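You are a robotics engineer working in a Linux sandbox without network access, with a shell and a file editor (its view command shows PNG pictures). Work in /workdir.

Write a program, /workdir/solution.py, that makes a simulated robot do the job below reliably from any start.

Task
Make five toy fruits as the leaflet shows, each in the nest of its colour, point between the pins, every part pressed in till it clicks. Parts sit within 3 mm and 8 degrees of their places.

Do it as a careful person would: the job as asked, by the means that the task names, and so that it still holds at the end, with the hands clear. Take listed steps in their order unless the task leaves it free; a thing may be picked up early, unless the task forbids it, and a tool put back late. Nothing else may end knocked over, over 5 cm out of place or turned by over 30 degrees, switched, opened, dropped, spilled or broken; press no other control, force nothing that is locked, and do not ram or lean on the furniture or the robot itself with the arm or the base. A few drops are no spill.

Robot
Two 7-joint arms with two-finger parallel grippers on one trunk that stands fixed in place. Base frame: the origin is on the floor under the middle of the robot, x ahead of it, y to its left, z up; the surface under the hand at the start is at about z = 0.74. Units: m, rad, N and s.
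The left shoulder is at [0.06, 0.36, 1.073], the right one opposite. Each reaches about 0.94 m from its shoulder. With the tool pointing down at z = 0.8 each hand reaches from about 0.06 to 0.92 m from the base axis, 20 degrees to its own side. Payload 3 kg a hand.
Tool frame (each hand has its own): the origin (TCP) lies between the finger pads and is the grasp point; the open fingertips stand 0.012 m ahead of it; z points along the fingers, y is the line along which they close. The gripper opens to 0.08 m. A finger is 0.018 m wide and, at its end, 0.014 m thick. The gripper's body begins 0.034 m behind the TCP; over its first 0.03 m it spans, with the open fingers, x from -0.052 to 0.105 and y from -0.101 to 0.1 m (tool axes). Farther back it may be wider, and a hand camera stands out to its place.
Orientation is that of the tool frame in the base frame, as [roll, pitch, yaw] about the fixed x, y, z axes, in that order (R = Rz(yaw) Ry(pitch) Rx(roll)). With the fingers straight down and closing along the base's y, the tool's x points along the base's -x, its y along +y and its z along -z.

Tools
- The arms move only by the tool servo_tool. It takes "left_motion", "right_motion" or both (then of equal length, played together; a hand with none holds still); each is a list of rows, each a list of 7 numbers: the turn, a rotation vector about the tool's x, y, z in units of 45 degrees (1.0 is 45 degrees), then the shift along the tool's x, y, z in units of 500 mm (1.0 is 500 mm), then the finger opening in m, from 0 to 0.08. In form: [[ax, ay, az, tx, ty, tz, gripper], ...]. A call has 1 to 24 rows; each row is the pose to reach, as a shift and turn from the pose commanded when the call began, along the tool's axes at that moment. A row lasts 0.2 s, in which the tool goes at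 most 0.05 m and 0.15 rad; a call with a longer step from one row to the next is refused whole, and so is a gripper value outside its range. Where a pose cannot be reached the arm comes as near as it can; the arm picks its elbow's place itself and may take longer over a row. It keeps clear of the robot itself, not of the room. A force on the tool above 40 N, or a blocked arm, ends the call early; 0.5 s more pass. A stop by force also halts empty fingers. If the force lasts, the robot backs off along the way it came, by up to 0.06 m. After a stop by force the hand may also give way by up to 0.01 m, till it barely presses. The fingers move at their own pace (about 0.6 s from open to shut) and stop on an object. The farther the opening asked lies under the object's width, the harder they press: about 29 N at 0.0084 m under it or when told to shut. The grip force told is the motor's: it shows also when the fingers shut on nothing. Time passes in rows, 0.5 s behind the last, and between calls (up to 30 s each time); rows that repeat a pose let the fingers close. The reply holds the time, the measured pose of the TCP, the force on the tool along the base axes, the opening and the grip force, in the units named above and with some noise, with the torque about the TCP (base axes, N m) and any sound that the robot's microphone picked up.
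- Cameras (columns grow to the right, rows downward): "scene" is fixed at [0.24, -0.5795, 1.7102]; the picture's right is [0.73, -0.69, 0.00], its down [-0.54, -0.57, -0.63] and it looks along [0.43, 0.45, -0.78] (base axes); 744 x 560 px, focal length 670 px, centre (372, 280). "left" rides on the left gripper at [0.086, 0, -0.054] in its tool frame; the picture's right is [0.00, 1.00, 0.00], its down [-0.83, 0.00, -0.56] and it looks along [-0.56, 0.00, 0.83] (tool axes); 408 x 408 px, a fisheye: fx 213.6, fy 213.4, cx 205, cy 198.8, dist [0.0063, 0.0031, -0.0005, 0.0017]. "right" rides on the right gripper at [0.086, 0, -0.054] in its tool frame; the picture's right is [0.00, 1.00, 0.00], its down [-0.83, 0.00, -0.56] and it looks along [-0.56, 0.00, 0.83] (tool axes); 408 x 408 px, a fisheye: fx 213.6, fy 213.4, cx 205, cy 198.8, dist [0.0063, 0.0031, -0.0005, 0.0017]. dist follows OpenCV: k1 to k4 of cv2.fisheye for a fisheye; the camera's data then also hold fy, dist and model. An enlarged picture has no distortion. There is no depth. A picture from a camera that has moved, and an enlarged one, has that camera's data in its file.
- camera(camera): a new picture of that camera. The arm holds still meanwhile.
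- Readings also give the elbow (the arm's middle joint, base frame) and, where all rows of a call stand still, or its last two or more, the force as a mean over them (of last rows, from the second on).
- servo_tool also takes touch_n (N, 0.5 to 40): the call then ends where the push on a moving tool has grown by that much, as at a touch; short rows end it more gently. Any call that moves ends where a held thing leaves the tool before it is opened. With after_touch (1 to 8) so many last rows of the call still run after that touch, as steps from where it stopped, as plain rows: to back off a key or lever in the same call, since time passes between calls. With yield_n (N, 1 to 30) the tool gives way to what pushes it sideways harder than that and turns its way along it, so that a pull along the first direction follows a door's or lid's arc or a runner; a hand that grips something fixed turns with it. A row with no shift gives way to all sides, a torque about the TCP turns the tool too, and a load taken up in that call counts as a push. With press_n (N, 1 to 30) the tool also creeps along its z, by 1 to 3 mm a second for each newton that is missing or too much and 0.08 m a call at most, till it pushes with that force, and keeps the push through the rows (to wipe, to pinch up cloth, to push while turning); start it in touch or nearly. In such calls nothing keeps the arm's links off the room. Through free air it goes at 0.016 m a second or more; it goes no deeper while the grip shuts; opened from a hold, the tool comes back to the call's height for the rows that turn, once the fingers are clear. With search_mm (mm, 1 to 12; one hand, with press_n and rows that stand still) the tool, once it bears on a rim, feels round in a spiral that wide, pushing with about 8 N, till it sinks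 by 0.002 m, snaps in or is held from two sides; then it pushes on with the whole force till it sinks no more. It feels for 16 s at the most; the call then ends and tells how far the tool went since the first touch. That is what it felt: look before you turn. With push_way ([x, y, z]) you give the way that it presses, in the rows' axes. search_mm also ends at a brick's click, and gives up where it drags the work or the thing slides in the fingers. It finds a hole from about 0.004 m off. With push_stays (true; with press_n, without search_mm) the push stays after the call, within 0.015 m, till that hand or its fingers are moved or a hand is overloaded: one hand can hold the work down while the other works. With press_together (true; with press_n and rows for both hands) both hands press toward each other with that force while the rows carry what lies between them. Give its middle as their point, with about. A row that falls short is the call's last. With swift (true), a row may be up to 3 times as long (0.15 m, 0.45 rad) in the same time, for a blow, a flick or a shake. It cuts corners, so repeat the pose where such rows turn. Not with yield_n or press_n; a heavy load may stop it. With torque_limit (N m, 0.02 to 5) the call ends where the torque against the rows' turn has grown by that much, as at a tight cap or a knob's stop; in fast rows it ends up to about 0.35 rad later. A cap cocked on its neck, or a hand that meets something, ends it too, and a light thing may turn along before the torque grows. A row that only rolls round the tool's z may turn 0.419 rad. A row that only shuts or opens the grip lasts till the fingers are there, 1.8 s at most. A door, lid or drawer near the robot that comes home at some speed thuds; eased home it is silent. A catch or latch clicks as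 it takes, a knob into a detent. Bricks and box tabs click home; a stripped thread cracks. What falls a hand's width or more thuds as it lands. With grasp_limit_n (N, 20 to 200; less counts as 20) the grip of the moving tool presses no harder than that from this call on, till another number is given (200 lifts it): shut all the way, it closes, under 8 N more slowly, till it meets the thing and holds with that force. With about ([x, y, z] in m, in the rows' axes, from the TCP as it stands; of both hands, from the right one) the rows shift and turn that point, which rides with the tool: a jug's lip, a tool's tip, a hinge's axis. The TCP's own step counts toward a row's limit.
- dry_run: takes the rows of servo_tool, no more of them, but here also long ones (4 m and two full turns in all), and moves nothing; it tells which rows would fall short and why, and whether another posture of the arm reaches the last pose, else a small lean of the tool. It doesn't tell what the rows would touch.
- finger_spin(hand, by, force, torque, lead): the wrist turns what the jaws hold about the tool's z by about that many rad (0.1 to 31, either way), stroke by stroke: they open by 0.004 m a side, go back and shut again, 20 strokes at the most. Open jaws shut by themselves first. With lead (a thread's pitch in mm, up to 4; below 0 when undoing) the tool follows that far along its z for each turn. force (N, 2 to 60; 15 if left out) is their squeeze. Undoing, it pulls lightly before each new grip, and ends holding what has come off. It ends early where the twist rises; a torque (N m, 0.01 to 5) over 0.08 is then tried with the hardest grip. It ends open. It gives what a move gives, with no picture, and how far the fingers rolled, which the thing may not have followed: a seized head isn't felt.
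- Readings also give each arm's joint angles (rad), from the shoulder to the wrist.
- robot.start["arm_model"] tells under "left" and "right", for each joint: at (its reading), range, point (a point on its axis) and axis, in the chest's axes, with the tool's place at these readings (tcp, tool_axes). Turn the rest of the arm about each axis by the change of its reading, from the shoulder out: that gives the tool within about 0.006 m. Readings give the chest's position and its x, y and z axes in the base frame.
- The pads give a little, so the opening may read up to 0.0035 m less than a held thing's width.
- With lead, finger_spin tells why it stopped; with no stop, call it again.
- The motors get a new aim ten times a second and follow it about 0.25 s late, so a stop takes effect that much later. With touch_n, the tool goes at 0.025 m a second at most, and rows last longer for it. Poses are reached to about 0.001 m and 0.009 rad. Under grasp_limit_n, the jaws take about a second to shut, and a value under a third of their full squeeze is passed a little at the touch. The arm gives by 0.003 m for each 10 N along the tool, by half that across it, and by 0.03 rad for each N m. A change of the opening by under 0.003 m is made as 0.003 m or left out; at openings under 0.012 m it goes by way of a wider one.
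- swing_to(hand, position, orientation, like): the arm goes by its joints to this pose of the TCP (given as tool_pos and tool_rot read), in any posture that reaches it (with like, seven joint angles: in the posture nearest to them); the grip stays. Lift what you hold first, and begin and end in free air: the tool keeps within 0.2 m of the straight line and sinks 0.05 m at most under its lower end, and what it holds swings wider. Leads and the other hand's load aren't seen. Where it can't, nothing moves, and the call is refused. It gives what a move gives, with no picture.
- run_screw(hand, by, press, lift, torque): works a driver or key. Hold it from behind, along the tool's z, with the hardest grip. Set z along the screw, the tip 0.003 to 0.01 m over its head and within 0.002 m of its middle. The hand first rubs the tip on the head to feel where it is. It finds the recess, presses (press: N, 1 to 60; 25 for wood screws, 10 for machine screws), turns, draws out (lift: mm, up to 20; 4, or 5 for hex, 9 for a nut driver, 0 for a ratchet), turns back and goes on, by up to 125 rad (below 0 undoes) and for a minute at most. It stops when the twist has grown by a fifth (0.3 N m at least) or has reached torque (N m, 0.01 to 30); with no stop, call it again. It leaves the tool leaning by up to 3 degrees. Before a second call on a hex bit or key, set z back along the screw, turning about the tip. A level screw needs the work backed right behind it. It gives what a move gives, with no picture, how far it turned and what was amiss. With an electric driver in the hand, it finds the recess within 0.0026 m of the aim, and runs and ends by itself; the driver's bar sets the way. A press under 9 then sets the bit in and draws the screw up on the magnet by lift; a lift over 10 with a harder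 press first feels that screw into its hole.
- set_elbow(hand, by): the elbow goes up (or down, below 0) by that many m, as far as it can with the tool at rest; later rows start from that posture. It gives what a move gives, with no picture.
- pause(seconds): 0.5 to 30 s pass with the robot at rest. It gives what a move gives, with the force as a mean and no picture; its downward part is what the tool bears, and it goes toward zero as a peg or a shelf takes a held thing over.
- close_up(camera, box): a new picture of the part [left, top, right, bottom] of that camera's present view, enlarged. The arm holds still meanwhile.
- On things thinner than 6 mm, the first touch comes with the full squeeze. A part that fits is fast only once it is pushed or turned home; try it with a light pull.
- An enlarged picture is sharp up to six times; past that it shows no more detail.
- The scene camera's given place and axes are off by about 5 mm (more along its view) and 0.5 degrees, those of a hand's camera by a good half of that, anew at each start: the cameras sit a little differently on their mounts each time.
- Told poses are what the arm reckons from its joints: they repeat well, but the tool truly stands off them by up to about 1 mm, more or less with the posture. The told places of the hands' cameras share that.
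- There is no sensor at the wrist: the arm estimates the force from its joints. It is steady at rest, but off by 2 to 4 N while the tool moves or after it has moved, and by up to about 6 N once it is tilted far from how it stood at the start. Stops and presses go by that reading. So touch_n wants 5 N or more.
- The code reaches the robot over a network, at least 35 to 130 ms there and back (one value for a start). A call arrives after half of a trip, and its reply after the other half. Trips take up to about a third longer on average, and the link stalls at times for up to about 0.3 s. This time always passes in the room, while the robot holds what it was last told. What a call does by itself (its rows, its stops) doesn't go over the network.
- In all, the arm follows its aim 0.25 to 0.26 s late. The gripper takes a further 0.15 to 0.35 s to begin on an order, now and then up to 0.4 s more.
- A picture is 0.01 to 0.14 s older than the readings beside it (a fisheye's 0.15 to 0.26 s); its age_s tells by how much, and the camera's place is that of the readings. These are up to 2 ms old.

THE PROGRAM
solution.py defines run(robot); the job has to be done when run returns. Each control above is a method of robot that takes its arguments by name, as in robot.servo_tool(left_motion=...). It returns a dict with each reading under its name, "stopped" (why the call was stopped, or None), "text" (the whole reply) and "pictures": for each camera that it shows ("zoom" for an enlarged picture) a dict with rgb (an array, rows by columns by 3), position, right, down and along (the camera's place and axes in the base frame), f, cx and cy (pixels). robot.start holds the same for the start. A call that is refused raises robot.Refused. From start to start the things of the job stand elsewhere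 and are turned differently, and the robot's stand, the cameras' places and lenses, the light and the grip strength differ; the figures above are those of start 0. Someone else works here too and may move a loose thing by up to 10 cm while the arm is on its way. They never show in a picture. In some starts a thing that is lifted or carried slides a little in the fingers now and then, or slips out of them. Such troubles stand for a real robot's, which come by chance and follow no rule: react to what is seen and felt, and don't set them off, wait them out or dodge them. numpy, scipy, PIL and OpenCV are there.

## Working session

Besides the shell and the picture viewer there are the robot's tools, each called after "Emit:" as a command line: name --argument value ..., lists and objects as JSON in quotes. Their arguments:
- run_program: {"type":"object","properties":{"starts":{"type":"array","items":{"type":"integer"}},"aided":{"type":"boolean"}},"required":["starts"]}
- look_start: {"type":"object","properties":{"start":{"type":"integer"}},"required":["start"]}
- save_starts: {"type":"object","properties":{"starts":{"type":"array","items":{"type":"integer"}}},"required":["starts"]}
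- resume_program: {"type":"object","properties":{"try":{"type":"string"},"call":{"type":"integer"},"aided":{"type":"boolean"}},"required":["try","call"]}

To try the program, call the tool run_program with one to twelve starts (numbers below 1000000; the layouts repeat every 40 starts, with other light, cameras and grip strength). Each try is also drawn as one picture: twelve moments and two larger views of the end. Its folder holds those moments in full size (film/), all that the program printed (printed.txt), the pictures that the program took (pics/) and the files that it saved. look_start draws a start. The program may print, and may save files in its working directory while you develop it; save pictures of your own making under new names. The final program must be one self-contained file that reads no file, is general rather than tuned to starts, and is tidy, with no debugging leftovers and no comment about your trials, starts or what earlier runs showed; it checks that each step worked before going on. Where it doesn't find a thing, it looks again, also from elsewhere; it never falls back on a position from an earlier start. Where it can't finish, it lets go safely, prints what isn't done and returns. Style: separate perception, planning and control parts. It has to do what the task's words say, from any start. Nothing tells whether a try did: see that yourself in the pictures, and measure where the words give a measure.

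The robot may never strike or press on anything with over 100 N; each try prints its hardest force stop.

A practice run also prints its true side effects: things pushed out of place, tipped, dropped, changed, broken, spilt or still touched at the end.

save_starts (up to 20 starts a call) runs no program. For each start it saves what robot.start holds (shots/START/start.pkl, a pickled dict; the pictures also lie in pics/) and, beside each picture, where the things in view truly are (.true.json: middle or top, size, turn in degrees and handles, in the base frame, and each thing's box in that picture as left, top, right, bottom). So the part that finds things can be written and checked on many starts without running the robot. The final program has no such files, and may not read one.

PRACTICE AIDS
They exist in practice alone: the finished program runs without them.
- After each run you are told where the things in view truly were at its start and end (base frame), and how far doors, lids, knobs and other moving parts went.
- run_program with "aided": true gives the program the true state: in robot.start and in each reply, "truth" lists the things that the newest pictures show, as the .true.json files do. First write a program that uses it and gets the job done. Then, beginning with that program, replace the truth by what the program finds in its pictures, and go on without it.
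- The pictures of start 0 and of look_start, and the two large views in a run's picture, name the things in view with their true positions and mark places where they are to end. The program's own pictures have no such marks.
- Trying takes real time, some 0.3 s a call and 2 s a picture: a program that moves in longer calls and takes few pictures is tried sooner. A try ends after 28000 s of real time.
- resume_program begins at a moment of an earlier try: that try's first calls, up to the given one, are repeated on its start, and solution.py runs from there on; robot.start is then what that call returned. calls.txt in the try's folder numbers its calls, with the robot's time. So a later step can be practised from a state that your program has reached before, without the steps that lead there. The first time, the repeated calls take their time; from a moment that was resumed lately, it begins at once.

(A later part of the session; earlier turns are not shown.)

View /tmp/a.png

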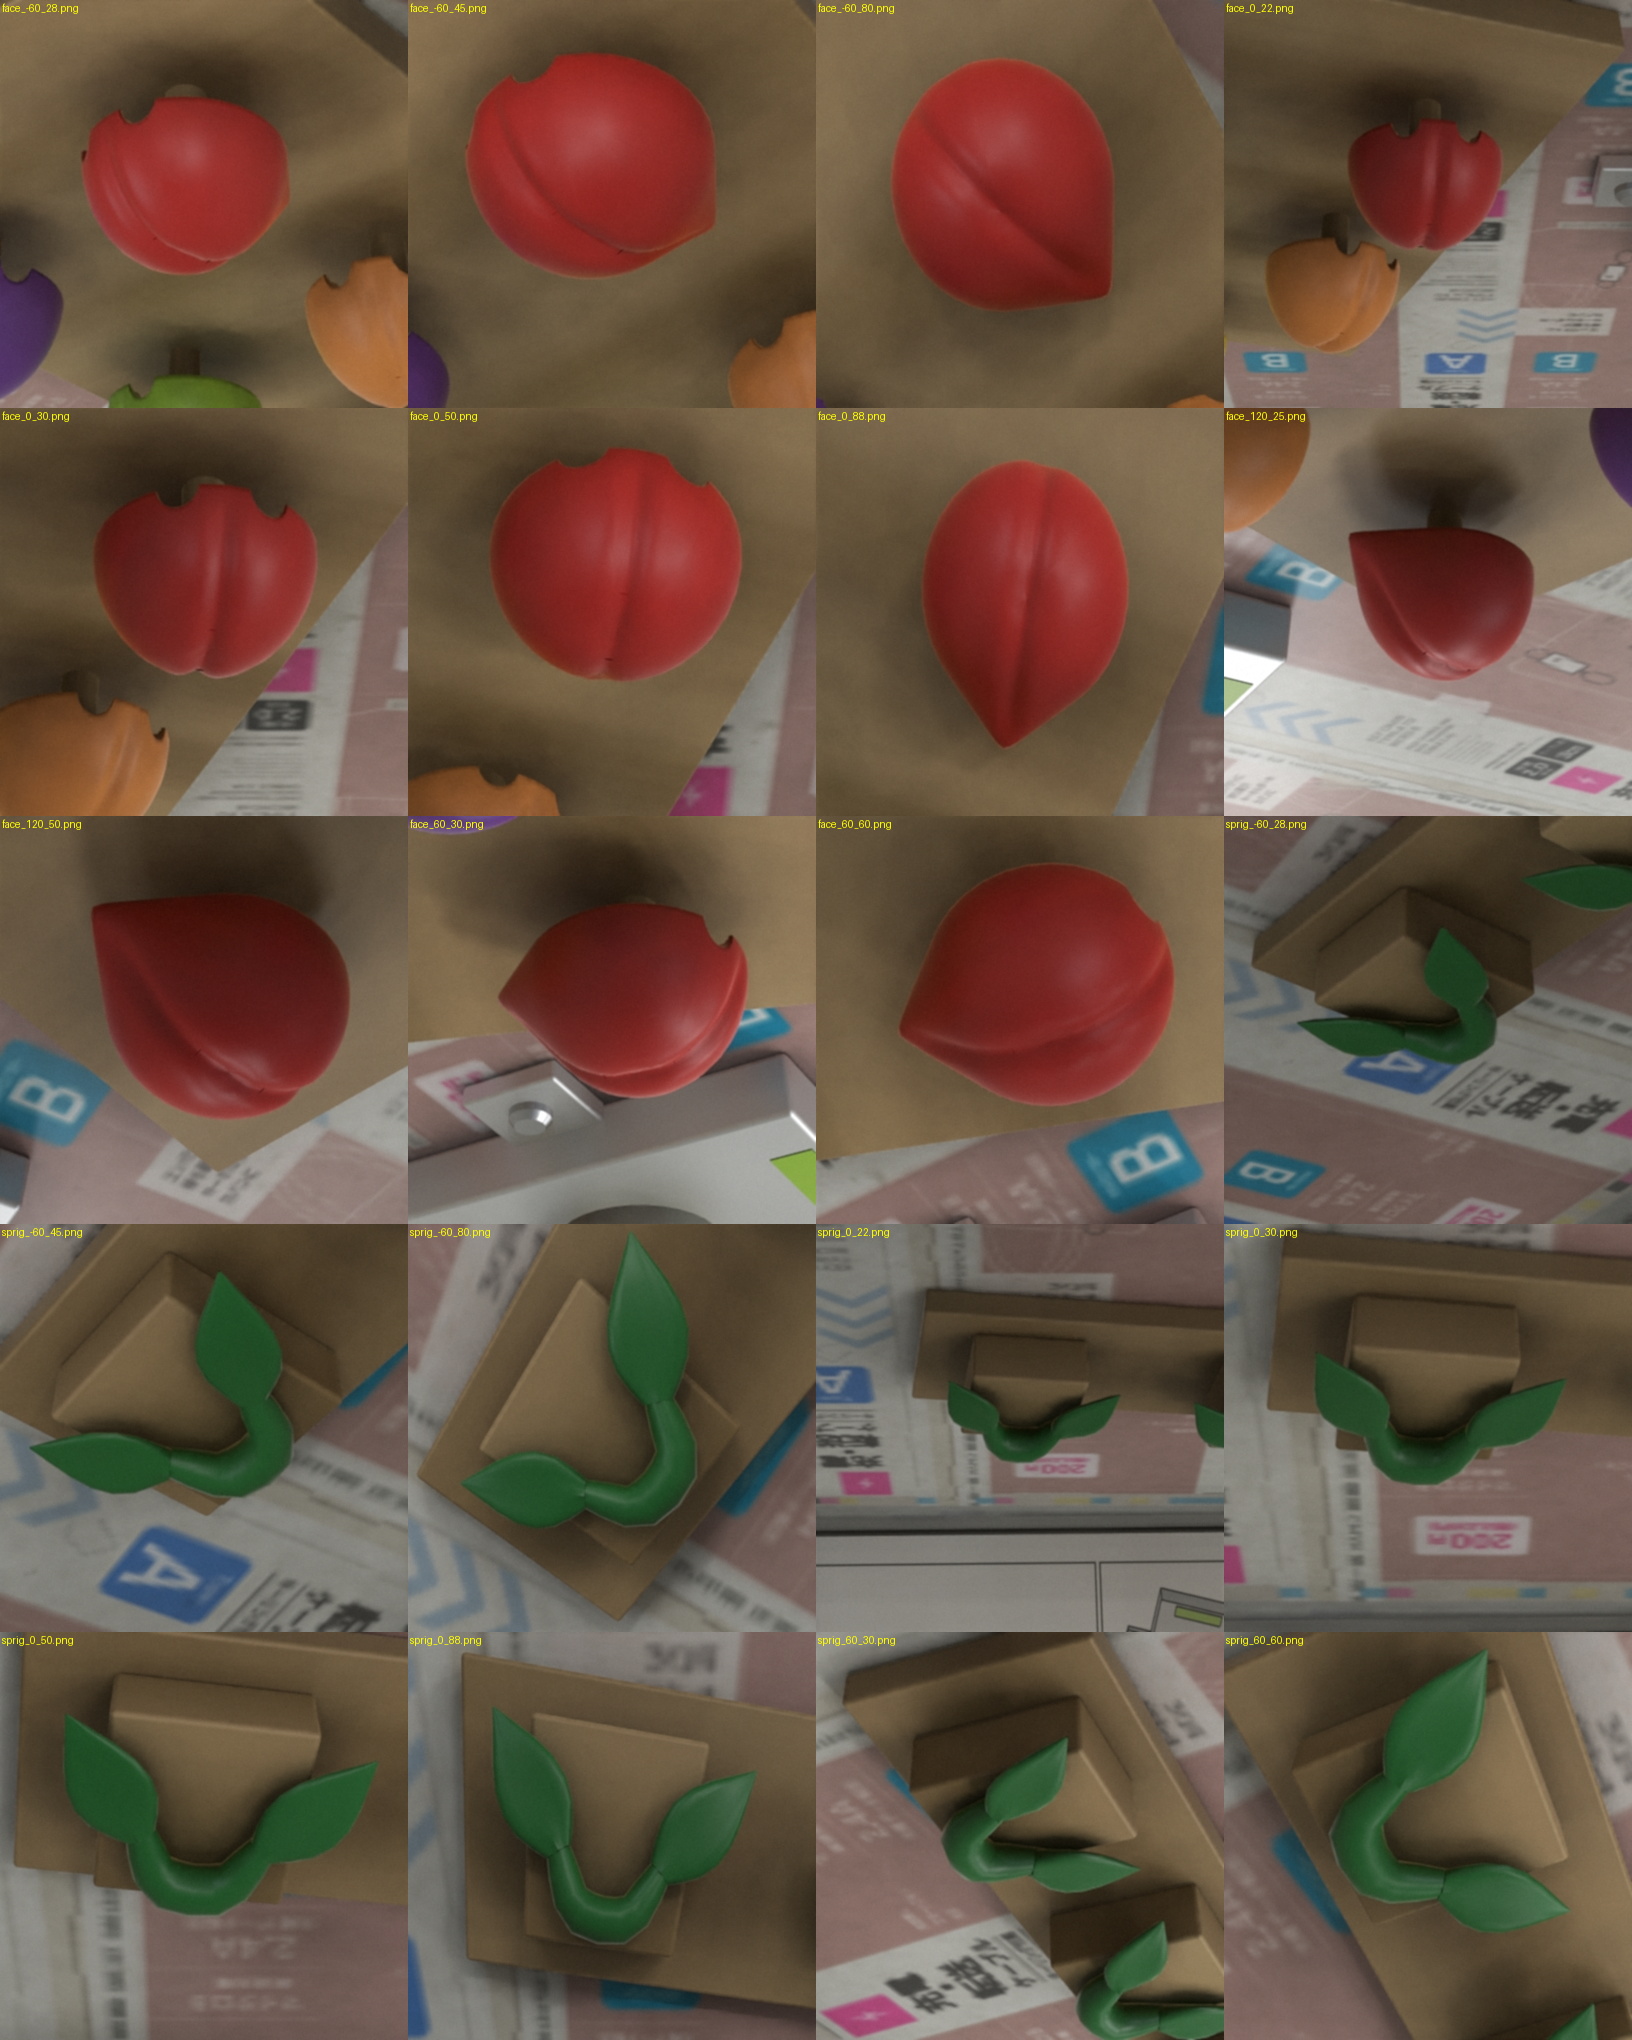

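View /tmp/b.png

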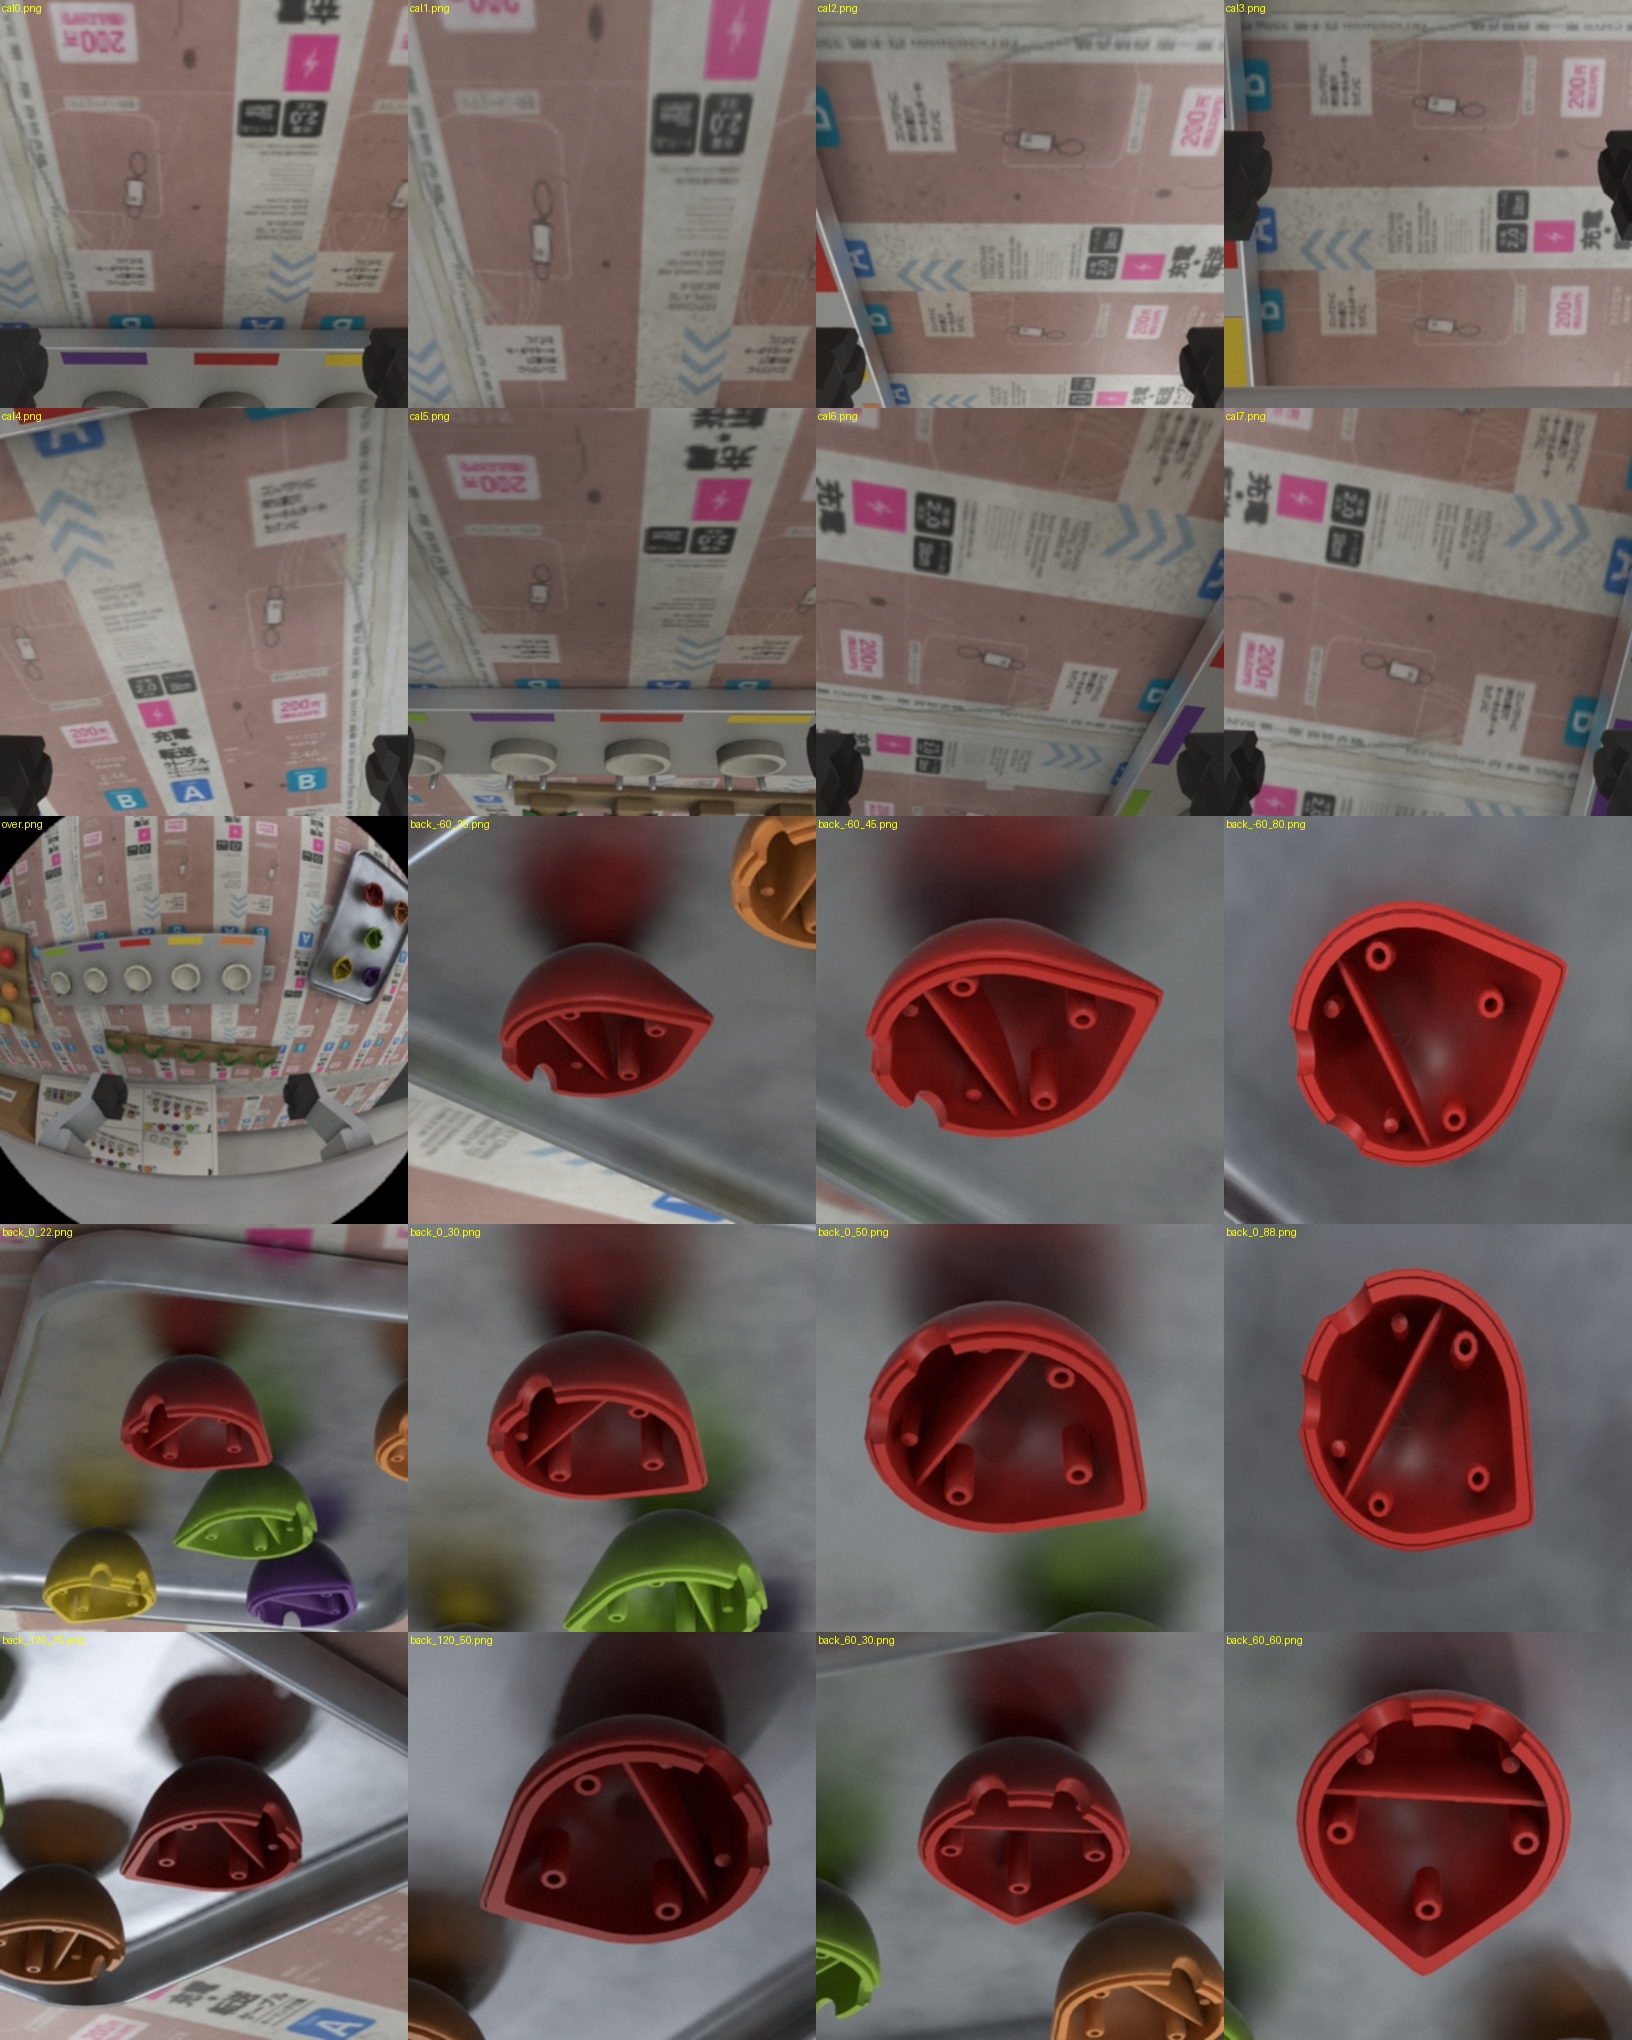

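```bash
cd /workdir && cat > dev/cal.py <<'EOF'
import numpy as np, pickle, cv2, glob
from scipy.spatial.transform import Rotation as Rot
from scipy.optimize import least_squares
np.set_printoptions(precision=4, suppress=True, linewidth=160)
class View:
    def __init__(s,pic,mount=np.zeros(6)):
        s.pic=pic; s.rgb=pic['rgb']; s.f=pic['f']; s.c=np.array([pic['cx'],pic['cy']])
        A=np.array([pic['right'],pic['down'],pic['along']]).T
        u,_,vt=np.linalg.svd(A); s.A0=u@vt; s.p0=np.array(pic['position']); s.set(mount)
    def set(s,m):
        s.p=s.p0+s.A0@m[:3]; s.A=s.A0@Rot.from_rotvec(m[3:6]).as_matrix(); return s
    def proj(s,P):
        v=(P-s.p)@s.A; return v[...,:2]/v[...,2:]*s.f+s.c-0.5
    def ray(s,u):
        u=(np.asarray(u,float)+0.5-s.c)/s.f
        return np.concatenate([u,np.ones(u.shape[:-1]+(1,))],-1)@s.A.T
    def plane(s,u,z):
        d=s.ray(u); return s.p+d*((z-s.p[2])/d[...,2:])
    def rect(s,c,z,half,res):
        g=np.arange(-half,half,res); X,Y=np.meshgrid(g,g,indexing='ij')
        P=np.stack([c[0]-X,c[1]-Y,np.full_like(X,z)],-1); u=s.proj(P).astype(np.float32)
        return cv2.remap(s.rgb,u[...,0],u[...,1],cv2.INTER_CUBIC),P
def calibrate(V,c,z=0.74,verbose=True):
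    m=np.zeros(7); m[6]=z
    for it in range(3):
        R=[v.set(m).rect(c,m[6],0.06,0.0003) for v in V]
        G=[cv2.cvtColor(r[0],cv2.COLOR_RGB2GRAY) for r in R]; P=R[0][1]
        val=[cv2.erode((g>45).astype(np.uint8)|cv2.morphologyEx((g>45).astype(np.uint8),cv2.MORPH_CLOSE,np.ones((3,3))),np.ones((3,3))) for g in G]
        pts=cv2.goodFeaturesToTrack(G[0],80,0.03,18,blockSize=9).reshape(-1,2).astype(int)
        obs=[]; W=18; S=40 if it==0 else 8
        for k,(px,py) in enumerate(pts):
            if min(px,py)<W+S or max(px,py)>=400-W-S: continue
            T=G[0][py-W:py+W+1,px-W:px+W+1]
            for j in range(1,len(V)):
                sc=cv2.matchTemplate(G[j][py-W-S:py+W+S+1,px-W-S:px+W+S+1],T,cv2.TM_CCOEFF_NORMED)
                iy,ix=np.unravel_index(sc.argmax(),sc.shape)
                if sc.max()<0.85 or min(ix,iy)==0 or max(ix,iy)==2*S: continue
                dx=0.5*(sc[iy,ix-1]-sc[iy,ix+1])/(sc[iy,ix-1]-2*sc[iy,ix]+sc[iy,ix+1]); dy=0.5*(sc[iy-1,ix]-sc[iy+1,ix])/(sc[iy-1,ix]-2*sc[iy,ix]+sc[iy+1,ix])
                Q=P[py,px]-np.array([iy-S+dy,ix-S+dx,0])*0.0003
                obs.append((j,*V[0].proj(P[py,px]),*V[j].proj(Q)))
        obs=np.array(obs)
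        def res(m):
            out=[]
            for j in range(1,len(V)):
                o=obs[obs[:,0]==j]
                out.append((V[0].set(m).plane(o[:,1:3],m[6])-V[j].set(m).plane(o[:,3:5],m[6]))[:,:2])
            return np.r_[np.vstack(out).ravel()*1e3/0.1,m[:3]/0.003,m[3:6]/0.005,(m[6]-0.74)/0.001]
        r=least_squares(res,m,loss='soft_l1',x_scale=0.001); m=r.x
        e=r.fun[:-7].reshape(-1,2)*0.1
        if verbose:
            print(len(obs),m[:3]*1e3,np.degrees(m[3:6]),m[6],'med',np.median(np.abs(e)))
    if verbose:
        o=np.sort(obs[:,0])
        for j in range(1,len(V)): print(j,(o==j).sum(),np.median(e[o==j],0))
    return m
if __name__=='__main__':
    V=[View(pickle.load(open(f'runs/006_start7/cal{i}.pkl','rb'))) for i in range(8)]
    m=calibrate(V,[0.5,-0.25]); np.save('dev/m7.npy',m)
    for sub in ([0,2,4],[0,2,6],[0,1,2,6],[0,3,7],[0,2,5]):
        print(sub,(lambda m:(m[:3]*1e3,np.degrees(m[3:6]),m[6]))(calibrate([V[i] for i in sub],[0.5,-0.25],verbose=False)))
EOF
python3 dev/cal.py
```

```text
322 [-0.2381  0.0843  5.5094] [ 0.1273  0.004  -0.0998] 0.7386067894129745 med 0.15066128377072552
406 [-0.2642  0.0269  5.5278] [ 0.1029  0.0113 -0.1006] 0.7386156996113752 med 0.15817954335456408
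399 [-0.3098  0.0558  5.5169] [ 0.113   0.0259 -0.0926] 0.7386268534794022 med 0.1573871504956248
1 57 [-0.0122  0.1326]
2 57 [-0.2371 -0.1929]
3 57 [-0.089  -0.1024]
4 57 [0.0585 0.0203]
5 57 [0.0358 0.7513]
6 57 [-0.2359  0.582 ]
7 57 [ 0.0585 -0.0128]
[0, 2, 4] (array([  0.1847,   2.4305, -29.9296]), array([ 0.3011, -0.1107,  0.0221]), np.float64(0.7411872834533055))Traceback (most recent call last):
  File "/workdir/dev/cal.py", line 60, in <module>
    print(sub,(lambda m:(m[:3]*1e3,np.degrees(m[3:6]),m[6]))(calibrate([V[i] for i in sub],[0.5,-0.25],verbose=False)))
                                                             ~~~~~~~~~^^^^^^^^^^^^^^^^^^^^^^^^^^^^^^^^^^^^^^^^^^^^^^^
  File "/workdir/dev/cal.py", line 29, in calibrate
    pts=cv2.goodFeaturesToTrack(G[0],80,0.03,18,blockSize=9).reshape(-1,2).astype(int)
        ^^^^^^^^^^^^^^^^^^^^^^^^^^^^^^^^^^^^^^^^^^^^^^^^^^^^^^^^^^^^
AttributeError: 'NoneType' object has no attribute 'reshape'
```

```bash
cd /workdir && python3 - <<'EOF'
s=open('dev/cal.py').read()
s=s.replace("out.append((V[0].set(m).plane(o[:,1:3],m[6])-V[j].set(m).plane(o[:,3:5],m[6]))[:,:2])","out.append((V[0].set(m).plane(o[:,1:3],m[6])-V[j].set(m).plane(o[:,3:5],m[6]))[:,:2]*0.13/(V[0].p[2]-m[6]))")
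s=s.replace("np.vstack(out).ravel()*1e3/0.1,","np.vstack(out).ravel()*1e3/0.1*0.1,").replace("reshape(-1,2)*0.1","reshape(-1,2)")
open('dev/cal.py','w').write(s)
EOF
python3 dev/cal.py; cat > /tmp/m.py <<'EOF'
import sys; sys.path.insert(0,'dev')
from cal import *
for f in [f'runs/006_start7/cal{i}.pkl' for i in range(8)]+sorted(glob.glob('runs/006_start7/face*.pkl')):
    d=pickle.load(open(f,'rb')); s=d['state']; v=View(d)
    R=Rot.from_euler('xyz',s['right_tool_rot']).as_matrix()
    print(f[-14:],R.T@(v.p-s['right_tool_pos'])*1e3,(R.T@v.A)[:,2],d['age_s'],s['right_joint angles'])
EOF
python3 /tmp/m.py; head -30 runs/006_start7/calls.txt
```

```text
322 [-0.6692  0.1117  5.4167] [ 0.1296  0.1482 -0.1383] 0.7387083837769917 med 0.1947289764562859
406 [-0.6794  0.07    5.4372] [ 0.1167  0.1502 -0.1397] 0.7386869454818606 med 0.20083397260478958
413 [-0.7137  0.0312  5.4575] [ 0.104   0.164  -0.1344] 0.7386758239315764 med 0.2074763634297524
1 59 [0.0047 0.2844]
2 59 [-0.3048 -0.2523]
3 59 [-0.0784 -0.1791]
4 59 [-0.0084 -0.0286]
5 59 [0.0521 0.672 ]
6 59 [-0.2445  0.5277]
7 59 [ 0.0495 -0.0721]
[0, 2, 4] (array([-0.195 ,  0.8912, -1.3161]), array([0.1336, 0.0029, 0.0058]), np.float64(0.7399133480267304))
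[0, 2, 6] (array([-0.3962,  0.8576, -0.372 ]), array([0.1075, 0.0163, 0.003 ]), np.float64(0.7401419968669501))
[0, 1, 2, 6] (array([-0.2859,  0.9133,  3.9632]), array([ 0.0903, -0.0203, -0.011 ]), np.float64(0.7403940277946851))
[0, 3, 7] (array([-0.3084,  0.5119,  5.1873]), array([ 0.2498,  0.0352, -0.1667]), np.float64(0.7388084539256633))
[0, 2, 5] (array([-1.828 ,  0.7845,  1.7817]), array([ 0.0377,  0.6538, -0.7375]), np.float64(0.7402034890517528))
tart7/cal0.pkl [ 86.5054  -0.5617 -53.9997] [-0.5607  0.0021  0.828 ] 0.228 [0.187, 0.255, 0.052, 2.55, -0.038, 0.339, 0.267]
tart7/cal1.pkl [ 86.2986  -0.9057 -53.6005] [-0.5611  0.001   0.8278] 0.215 [0.166, 0.396, 0.042, 2.297, -0.037, 0.449, 0.239]
tart7/cal2.pkl [ 86.8919  -0.038  -54.0741] [-0.5635  0.0013  0.8261] 0.212 [-0.154, 0.274, 0.347, 2.543, -0.271, 0.347, -1.136]
tart7/cal3.pkl [ 86.5998   0.3503 -53.9764] [-0.5629  0.0014  0.8265] 0.198 [0.133, 0.297, 0.115, 2.436, -0.766, 0.686, -0.661]
tart7/cal4.pkl [ 86.115    0.6553 -53.9566] [-0.5633 -0.0013  0.8262] 0.215 [-0.36, 0.311, 0.531, 2.522, -0.431, 0.386, -2.409]
tart7/cal5.pkl [ 86.4384  -0.9431 -53.7189] [-0.5607  0.0018  0.828 ] 0.206 [0.733, 0.201, -0.225, 2.805, 0.782, -0.12, -0.274]
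tart7/cal6.pkl [ 85.5692  -0.3116 -54.0281] [-0.5605 -0.0012  0.8282] 0.223 [1.354, 0.517, -0.977, 2.477, 0.901, 0.545, 1.018]
tart7/cal7.pkl [ 85.6689  -0.411  -54.1805] [-0.5616 -0.0005  0.8274] 0.223 [0.935, 0.433, -0.817, 2.419, 1.161, 0.836, 0.569]
ace_-60_28.pkl [ 85.9435  -0.4348 -53.6412] [-0.5607 -0.0005  0.828 ] 0.2 [1.002, 0.518, -0.911, 2.445, 0.874, 0.538, 0.412]
ace_-60_45.pkl [ 85.7733  -0.2688 -54.1299] [-0.5609  0.0008  0.8279] 0.224 [0.768, 0.618, -0.871, 2.278, 0.874, 0.621, 0.272]
ace_-60_80.pkl [ 85.9861  -0.4916 -53.8568] [-0.5617 -0.0004  0.8273] 0.227 [0.585, 0.747, -0.859, 2.075, 0.869, 0.73, 0.201]
/face_0_22.pkl [ 86.2621  -0.421  -53.9409] [-0.5611  0.002   0.8278] 0.211 [0.728, 0.213, -0.852, 2.777, 0.621, 0.274, -0.716]
/face_0_30.pkl [ 86.4088  -0.397  -54.2271] [-0.5611  0.0014  0.8278] 0.208 [0.658, 0.375, -0.768, 2.546, 0.693, 0.408, -0.724]
/face_0_50.pkl [ 86.2703  -0.357  -53.8692] [-0.5609  0.001   0.8279] 0.205 [0.576, 0.548, -0.709, 2.257, 0.682, 0.565, -0.66]
/face_0_88.pkl [ 86.1153  -0.6088 -54.0341] [-0.5611  0.0006  0.8278] 0.208 [0.48, 0.705, -0.658, 1.965, 0.672, 0.705, -0.602]
ace_120_25.pkl [ 86.7359   0.4917 -54.1275] [-0.5642 -0.0002  0.8256] 0.23 [-0.003, 0.616, -0.346, 1.963, 0.346, 0.616, -2.662]
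ace_120_50.pkl [ 86.8727   0.4104 -53.9611] [-0.5646  0.0001  0.8254] 0.227 [0.187, 0.424, -0.339, 2.306, 0.323, 0.456, -2.513]
face_60_30.pkl [ 86.7929  -0.0618 -54.24  ] [-0.5626  0.0012  0.8267] 0.199 [0.276, 0.436, -0.562, 2.36, 0.525, 0.457, -1.766]
face_60_60.pkl [ 86.5436  -0.5074 -53.9717] [-0.5627  0.0021  0.8267] 0.206 [0.428, 0.487, -0.522, 2.257, 0.503, 0.506, -1.532]
1 1.6 s servo_tool
2 2.5 s servo_tool
3 4.1 s servo_tool
4 5.1 s servo_tool
5 5.1 s close_up
6 6.4 s servo_tool
7 7.3 s servo_tool
8 7.4 s close_up
9 10.7 s servo_tool
10 11.6 s servo_tool
11 11.7 s close_up
12 13.3 s servo_tool
13 14.3 s servo_tool
14 14.4 s close_up
15 17.4 s servo_tool
16 18.4 s servo_tool
17 18.4 s close_up
18 23.7 s servo_tool
19 24.7 s servo_tool
20 24.8 s close_up
21 27.8 s servo_tool
22 28.8 s servo_tool
23 28.8 s close_up
24 30.5 s servo_tool
25 31.5 s servo_tool
26 31.5 s close_up
27 33.9 s servo_tool
28 34.9 s servo_tool
29 35.0 s close_up
30 36.4 s servo_tool
```

```bash
cd /workdir && cat > /tmp/m.py <<'EOF'
import sys; sys.path.insert(0,'dev')
from cal import *
A=np.array([[0,1,0],[-0.8271,0,-0.562],[-0.562,0,0.8271]]).T
def viatool(d):
    s=d['state']; R=Rot.from_euler('xyz',s['right_tool_rot']).as_matrix(); d=dict(d)
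    d['position']=np.array(s['right_tool_pos'])+R@[0.086,0,-0.054]; d['right'],d['down'],d['along']=(R@A).T
    return d
D=[pickle.load(open(f'runs/006_start7/cal{i}.pkl','rb')) for i in range(8)]
m=calibrate([View(viatool(d)) for d in D],[0.5,-0.25])
for f in sorted(glob.glob('runs/006_start7/*.pkl')):
    d=pickle.load(open(f,'rb')); 
    if 'dist' in d: continue
    a=View(d); b=View(viatool(d))
    print(f[-16:].ljust(16),np.round((a.p-b.p)*1e3,2),np.round(Rot.from_matrix(a.A@b.A.T).as_rotvec()*1e3,1))
EOF
python3 /tmp/m.py
```

```text
301 [-1.0566  0.4565  4.9063] [ 0.1164  0.2915 -0.2429] 0.7398561090870792 med 0.08931321775369278
413 [-1.0362  0.495   4.8433] [ 0.1295  0.2822 -0.2557] 0.7398656724394547 med 0.09532172979148476
399 [-1.0258  0.5056  4.8404] [ 0.1324  0.2779 -0.2558] 0.7398718134733276 med 0.09581897980658483
1 57 [ 0.0315 -0.0572]
2 57 [-0.0005 -0.084 ]
3 57 [ 0.009  -0.0367]
4 57 [-0.1251 -0.1251]
5 57 [0.0832 0.1227]
6 57 [-0.1841  0.2011]
7 57 [ 0.0286 -0.0303]
/back_-60_28.pkl [ 0.1  -0.34 -0.01] [ 1.4  0.7 -0.6]
/back_-60_45.pkl [-0.6  -0.34  0.  ] [ 1.  -0.1  0.9]
/back_-60_80.pkl [-0.15 -0.56 -0.03] [ 1.8  1.  -0.1]
t7/back_0_22.pkl [-0.01 -0.44 -0.27] [ 2.4 -0.1  0.1]
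t7/back_0_30.pkl [-0.51 -0.74  0.03] [2.2 0.3 0.5]
t7/back_0_50.pkl [-0.4 -0.7 -0.2] [1.6 1.  0.2]
t7/back_0_88.pkl [-0.31 -0.43 -0.27] [ 1.  -0.1 -0.2]
/back_120_25.pkl [-0.   -0.84 -0.4 ] [2.9 0.2 0.7]
/back_120_50.pkl [-0.   -1.   -0.07] [1.6 1.2 0.4]
7/back_60_30.pkl [-0.36 -0.82  0.2 ] [1.3 1.1 0. ]
7/back_60_60.pkl [-0.42 -0.53 -0.07] [ 0.8  0.3 -0.1]
_start7/cal0.pkl [-0.5  -0.57  0.  ] [2.4 1.6 0.3]
_start7/cal1.pkl [-0.3 -0.9 -0.4] [ 1.2  1.1 -0.1]
_start7/cal2.pkl [ 0.04 -0.89  0.07] [ 1.8  1.8 -0.3]
_start7/cal3.pkl [-0.35 -0.55  0.24] [ 1.   1.5 -0.6]
_start7/cal4.pkl [-0.   -0.67 -0.04] [1.9 1.3 0.1]
_start7/cal5.pkl [-0.35 -0.95 -0.38] [2.2 1.6 0.4]
_start7/cal6.pkl [-0.23 -0.48  0.03] [1.5 1.9 0.3]
_start7/cal7.pkl [-0.34 -0.44  0.02] [0.4 0.6 0.1]
/face_-60_28.pkl [-0.35 -0.26 -0.36] [0.8 1.7 0.8]
/face_-60_45.pkl [-0.12 -0.33  0.13] [1.3 0.3 0.9]
/face_-60_80.pkl [-0.42 -0.26 -0.14] [-0.1  0.9  0.5]
t7/face_0_22.pkl [-0.26 -0.42 -0.06] [1.8 1.2 0.8]
t7/face_0_30.pkl [-0.41 -0.4   0.23] [ 1.9  1.2 -0.4]
t7/face_0_50.pkl [-0.27 -0.36 -0.13] [ 1.3  1.3 -0.1]
t7/face_0_88.pkl [-0.11 -0.61  0.03] [ 1.2  1.1 -0.7]
/face_120_25.pkl [-0.06 -0.88  0.13] [ 2.3  1.5 -0.5]
/face_120_50.pkl [ 0.08 -0.96 -0.04] [ 2.4  2.1 -0.7]
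7/face_60_30.pkl [-0.35 -0.72  0.24] [1.2 0.7 0.4]
7/face_60_60.pkl [ 0.16 -0.73 -0.03] [ 2.   1.9 -0.1]
sprig_-60_28.pkl [-0.17 -0.27 -0.24] [ 1.5  0.6 -0.5]
sprig_-60_45.pkl [-0.27 -0.47  0.14] [ 2.4  1.7 -0.6]
sprig_-60_80.pkl [-0.32 -0.37 -0.03] [ 1.3  0.6 -1.2]
7/sprig_0_22.pkl [-0.54 -0.57 -0.14] [ 1.9  1.  -0.2]
7/sprig_0_30.pkl [-0.31 -0.44  0.23] [ 1.3  1.3 -0.4]
7/sprig_0_50.pkl [-0.51 -0.42 -0.27] [1.9 1.  0.4]
7/sprig_0_88.pkl [-0.42 -0.4  -0.04] [ 2.2 -0.   0.4]
/sprig_60_30.pkl [ 0.02 -0.63 -0.13] [ 1.8  0.7 -0.4]
/sprig_60_60.pkl [-0.16 -0.55 -0.17] [1.8 1.2 0.2]
```

```bash
cd /workdir && cat >> dev/cal.py <<'EOF'
EOF
python3 - <<'EOF'
s=open('dev/cal.py').read()
s=s[:s.index("if __name__")]
s+='''
CA=np.array([[0,1,0],[-0.8271,0,-0.562],[-0.562,0,0.8271]]).T
def viatool(d):
    s=d['state']; h=d['hand']; R=Rot.from_euler('xyz',s[h+'_tool_rot']).as_matrix(); d=dict(d)
    d['position']=np.array(s[h+'_tool_pos'])+R@[0.086,0,-0.054]; d['right'],d['down'],d['along']=(R@CA).T
    return d
M7=np.r_[np.array([-1.03,0.505,4.85])*1e-3,np.radians([0.13,0.278,-0.256])]
def load(f,m=M7): return View(viatool(pickle.load(open(f,'rb'))),m)
def objrect(v,c,yaw,z,half=0.027,res=0.0001,grid=True):
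    # picture of plane z in object frame: up = +u (point direction), left = +v
    g=np.arange(-half,half,res); U,W=np.meshgrid(-g,-g,indexing='ij'); a=np.radians(yaw)
    P=np.stack([c[0]+U*np.cos(a)-W*np.sin(a),c[1]+U*np.sin(a)+W*np.cos(a),np.full_like(U,z)],-1); u=v.proj(P).astype(np.float32)
    im=cv2.remap(v.rgb,u[...,0],u[...,1],cv2.INTER_CUBIC); im=np.clip(im*1.5,0,255).astype(np.uint8)
    if grid:
        for t in np.arange(-0.05,0.051,0.005):
            k=int(round((half-t)/res))
            if 0<=k<len(g):
                col=(255,255,255) if abs(t)<1e-6 else (0,255,255)
                im[k,::4]=col; im[::4,k]=col
    return im
'''
open('dev/cal.py','w').write(s)
EOF
cat > /tmp/m.py <<'EOF'
import sys; sys.path.insert(0,'dev')
from cal import *
d='runs/006_start7/'
ims=[objrect(load(d+f'back_{n}.pkl'),[0.496,0.072],56,0.7605) for n in ['0_88','60_60','120_50']]
ims2=[objrect(load(d+f'sprig_{n}.pkl'),[0.747,-0.293],-10,0.758) for n in ['0_88','0_50']]+[objrect(load(d+f'face_0_88.pkl'),[0.573,-0.459],-10,0.760)]
cv2.imwrite('/tmp/a.png',np.vstack([np.hstack(ims),np.hstack(ims2)])[...,::-1])
EOF
python3 /tmp/m.py
```

```text
(no output)
```

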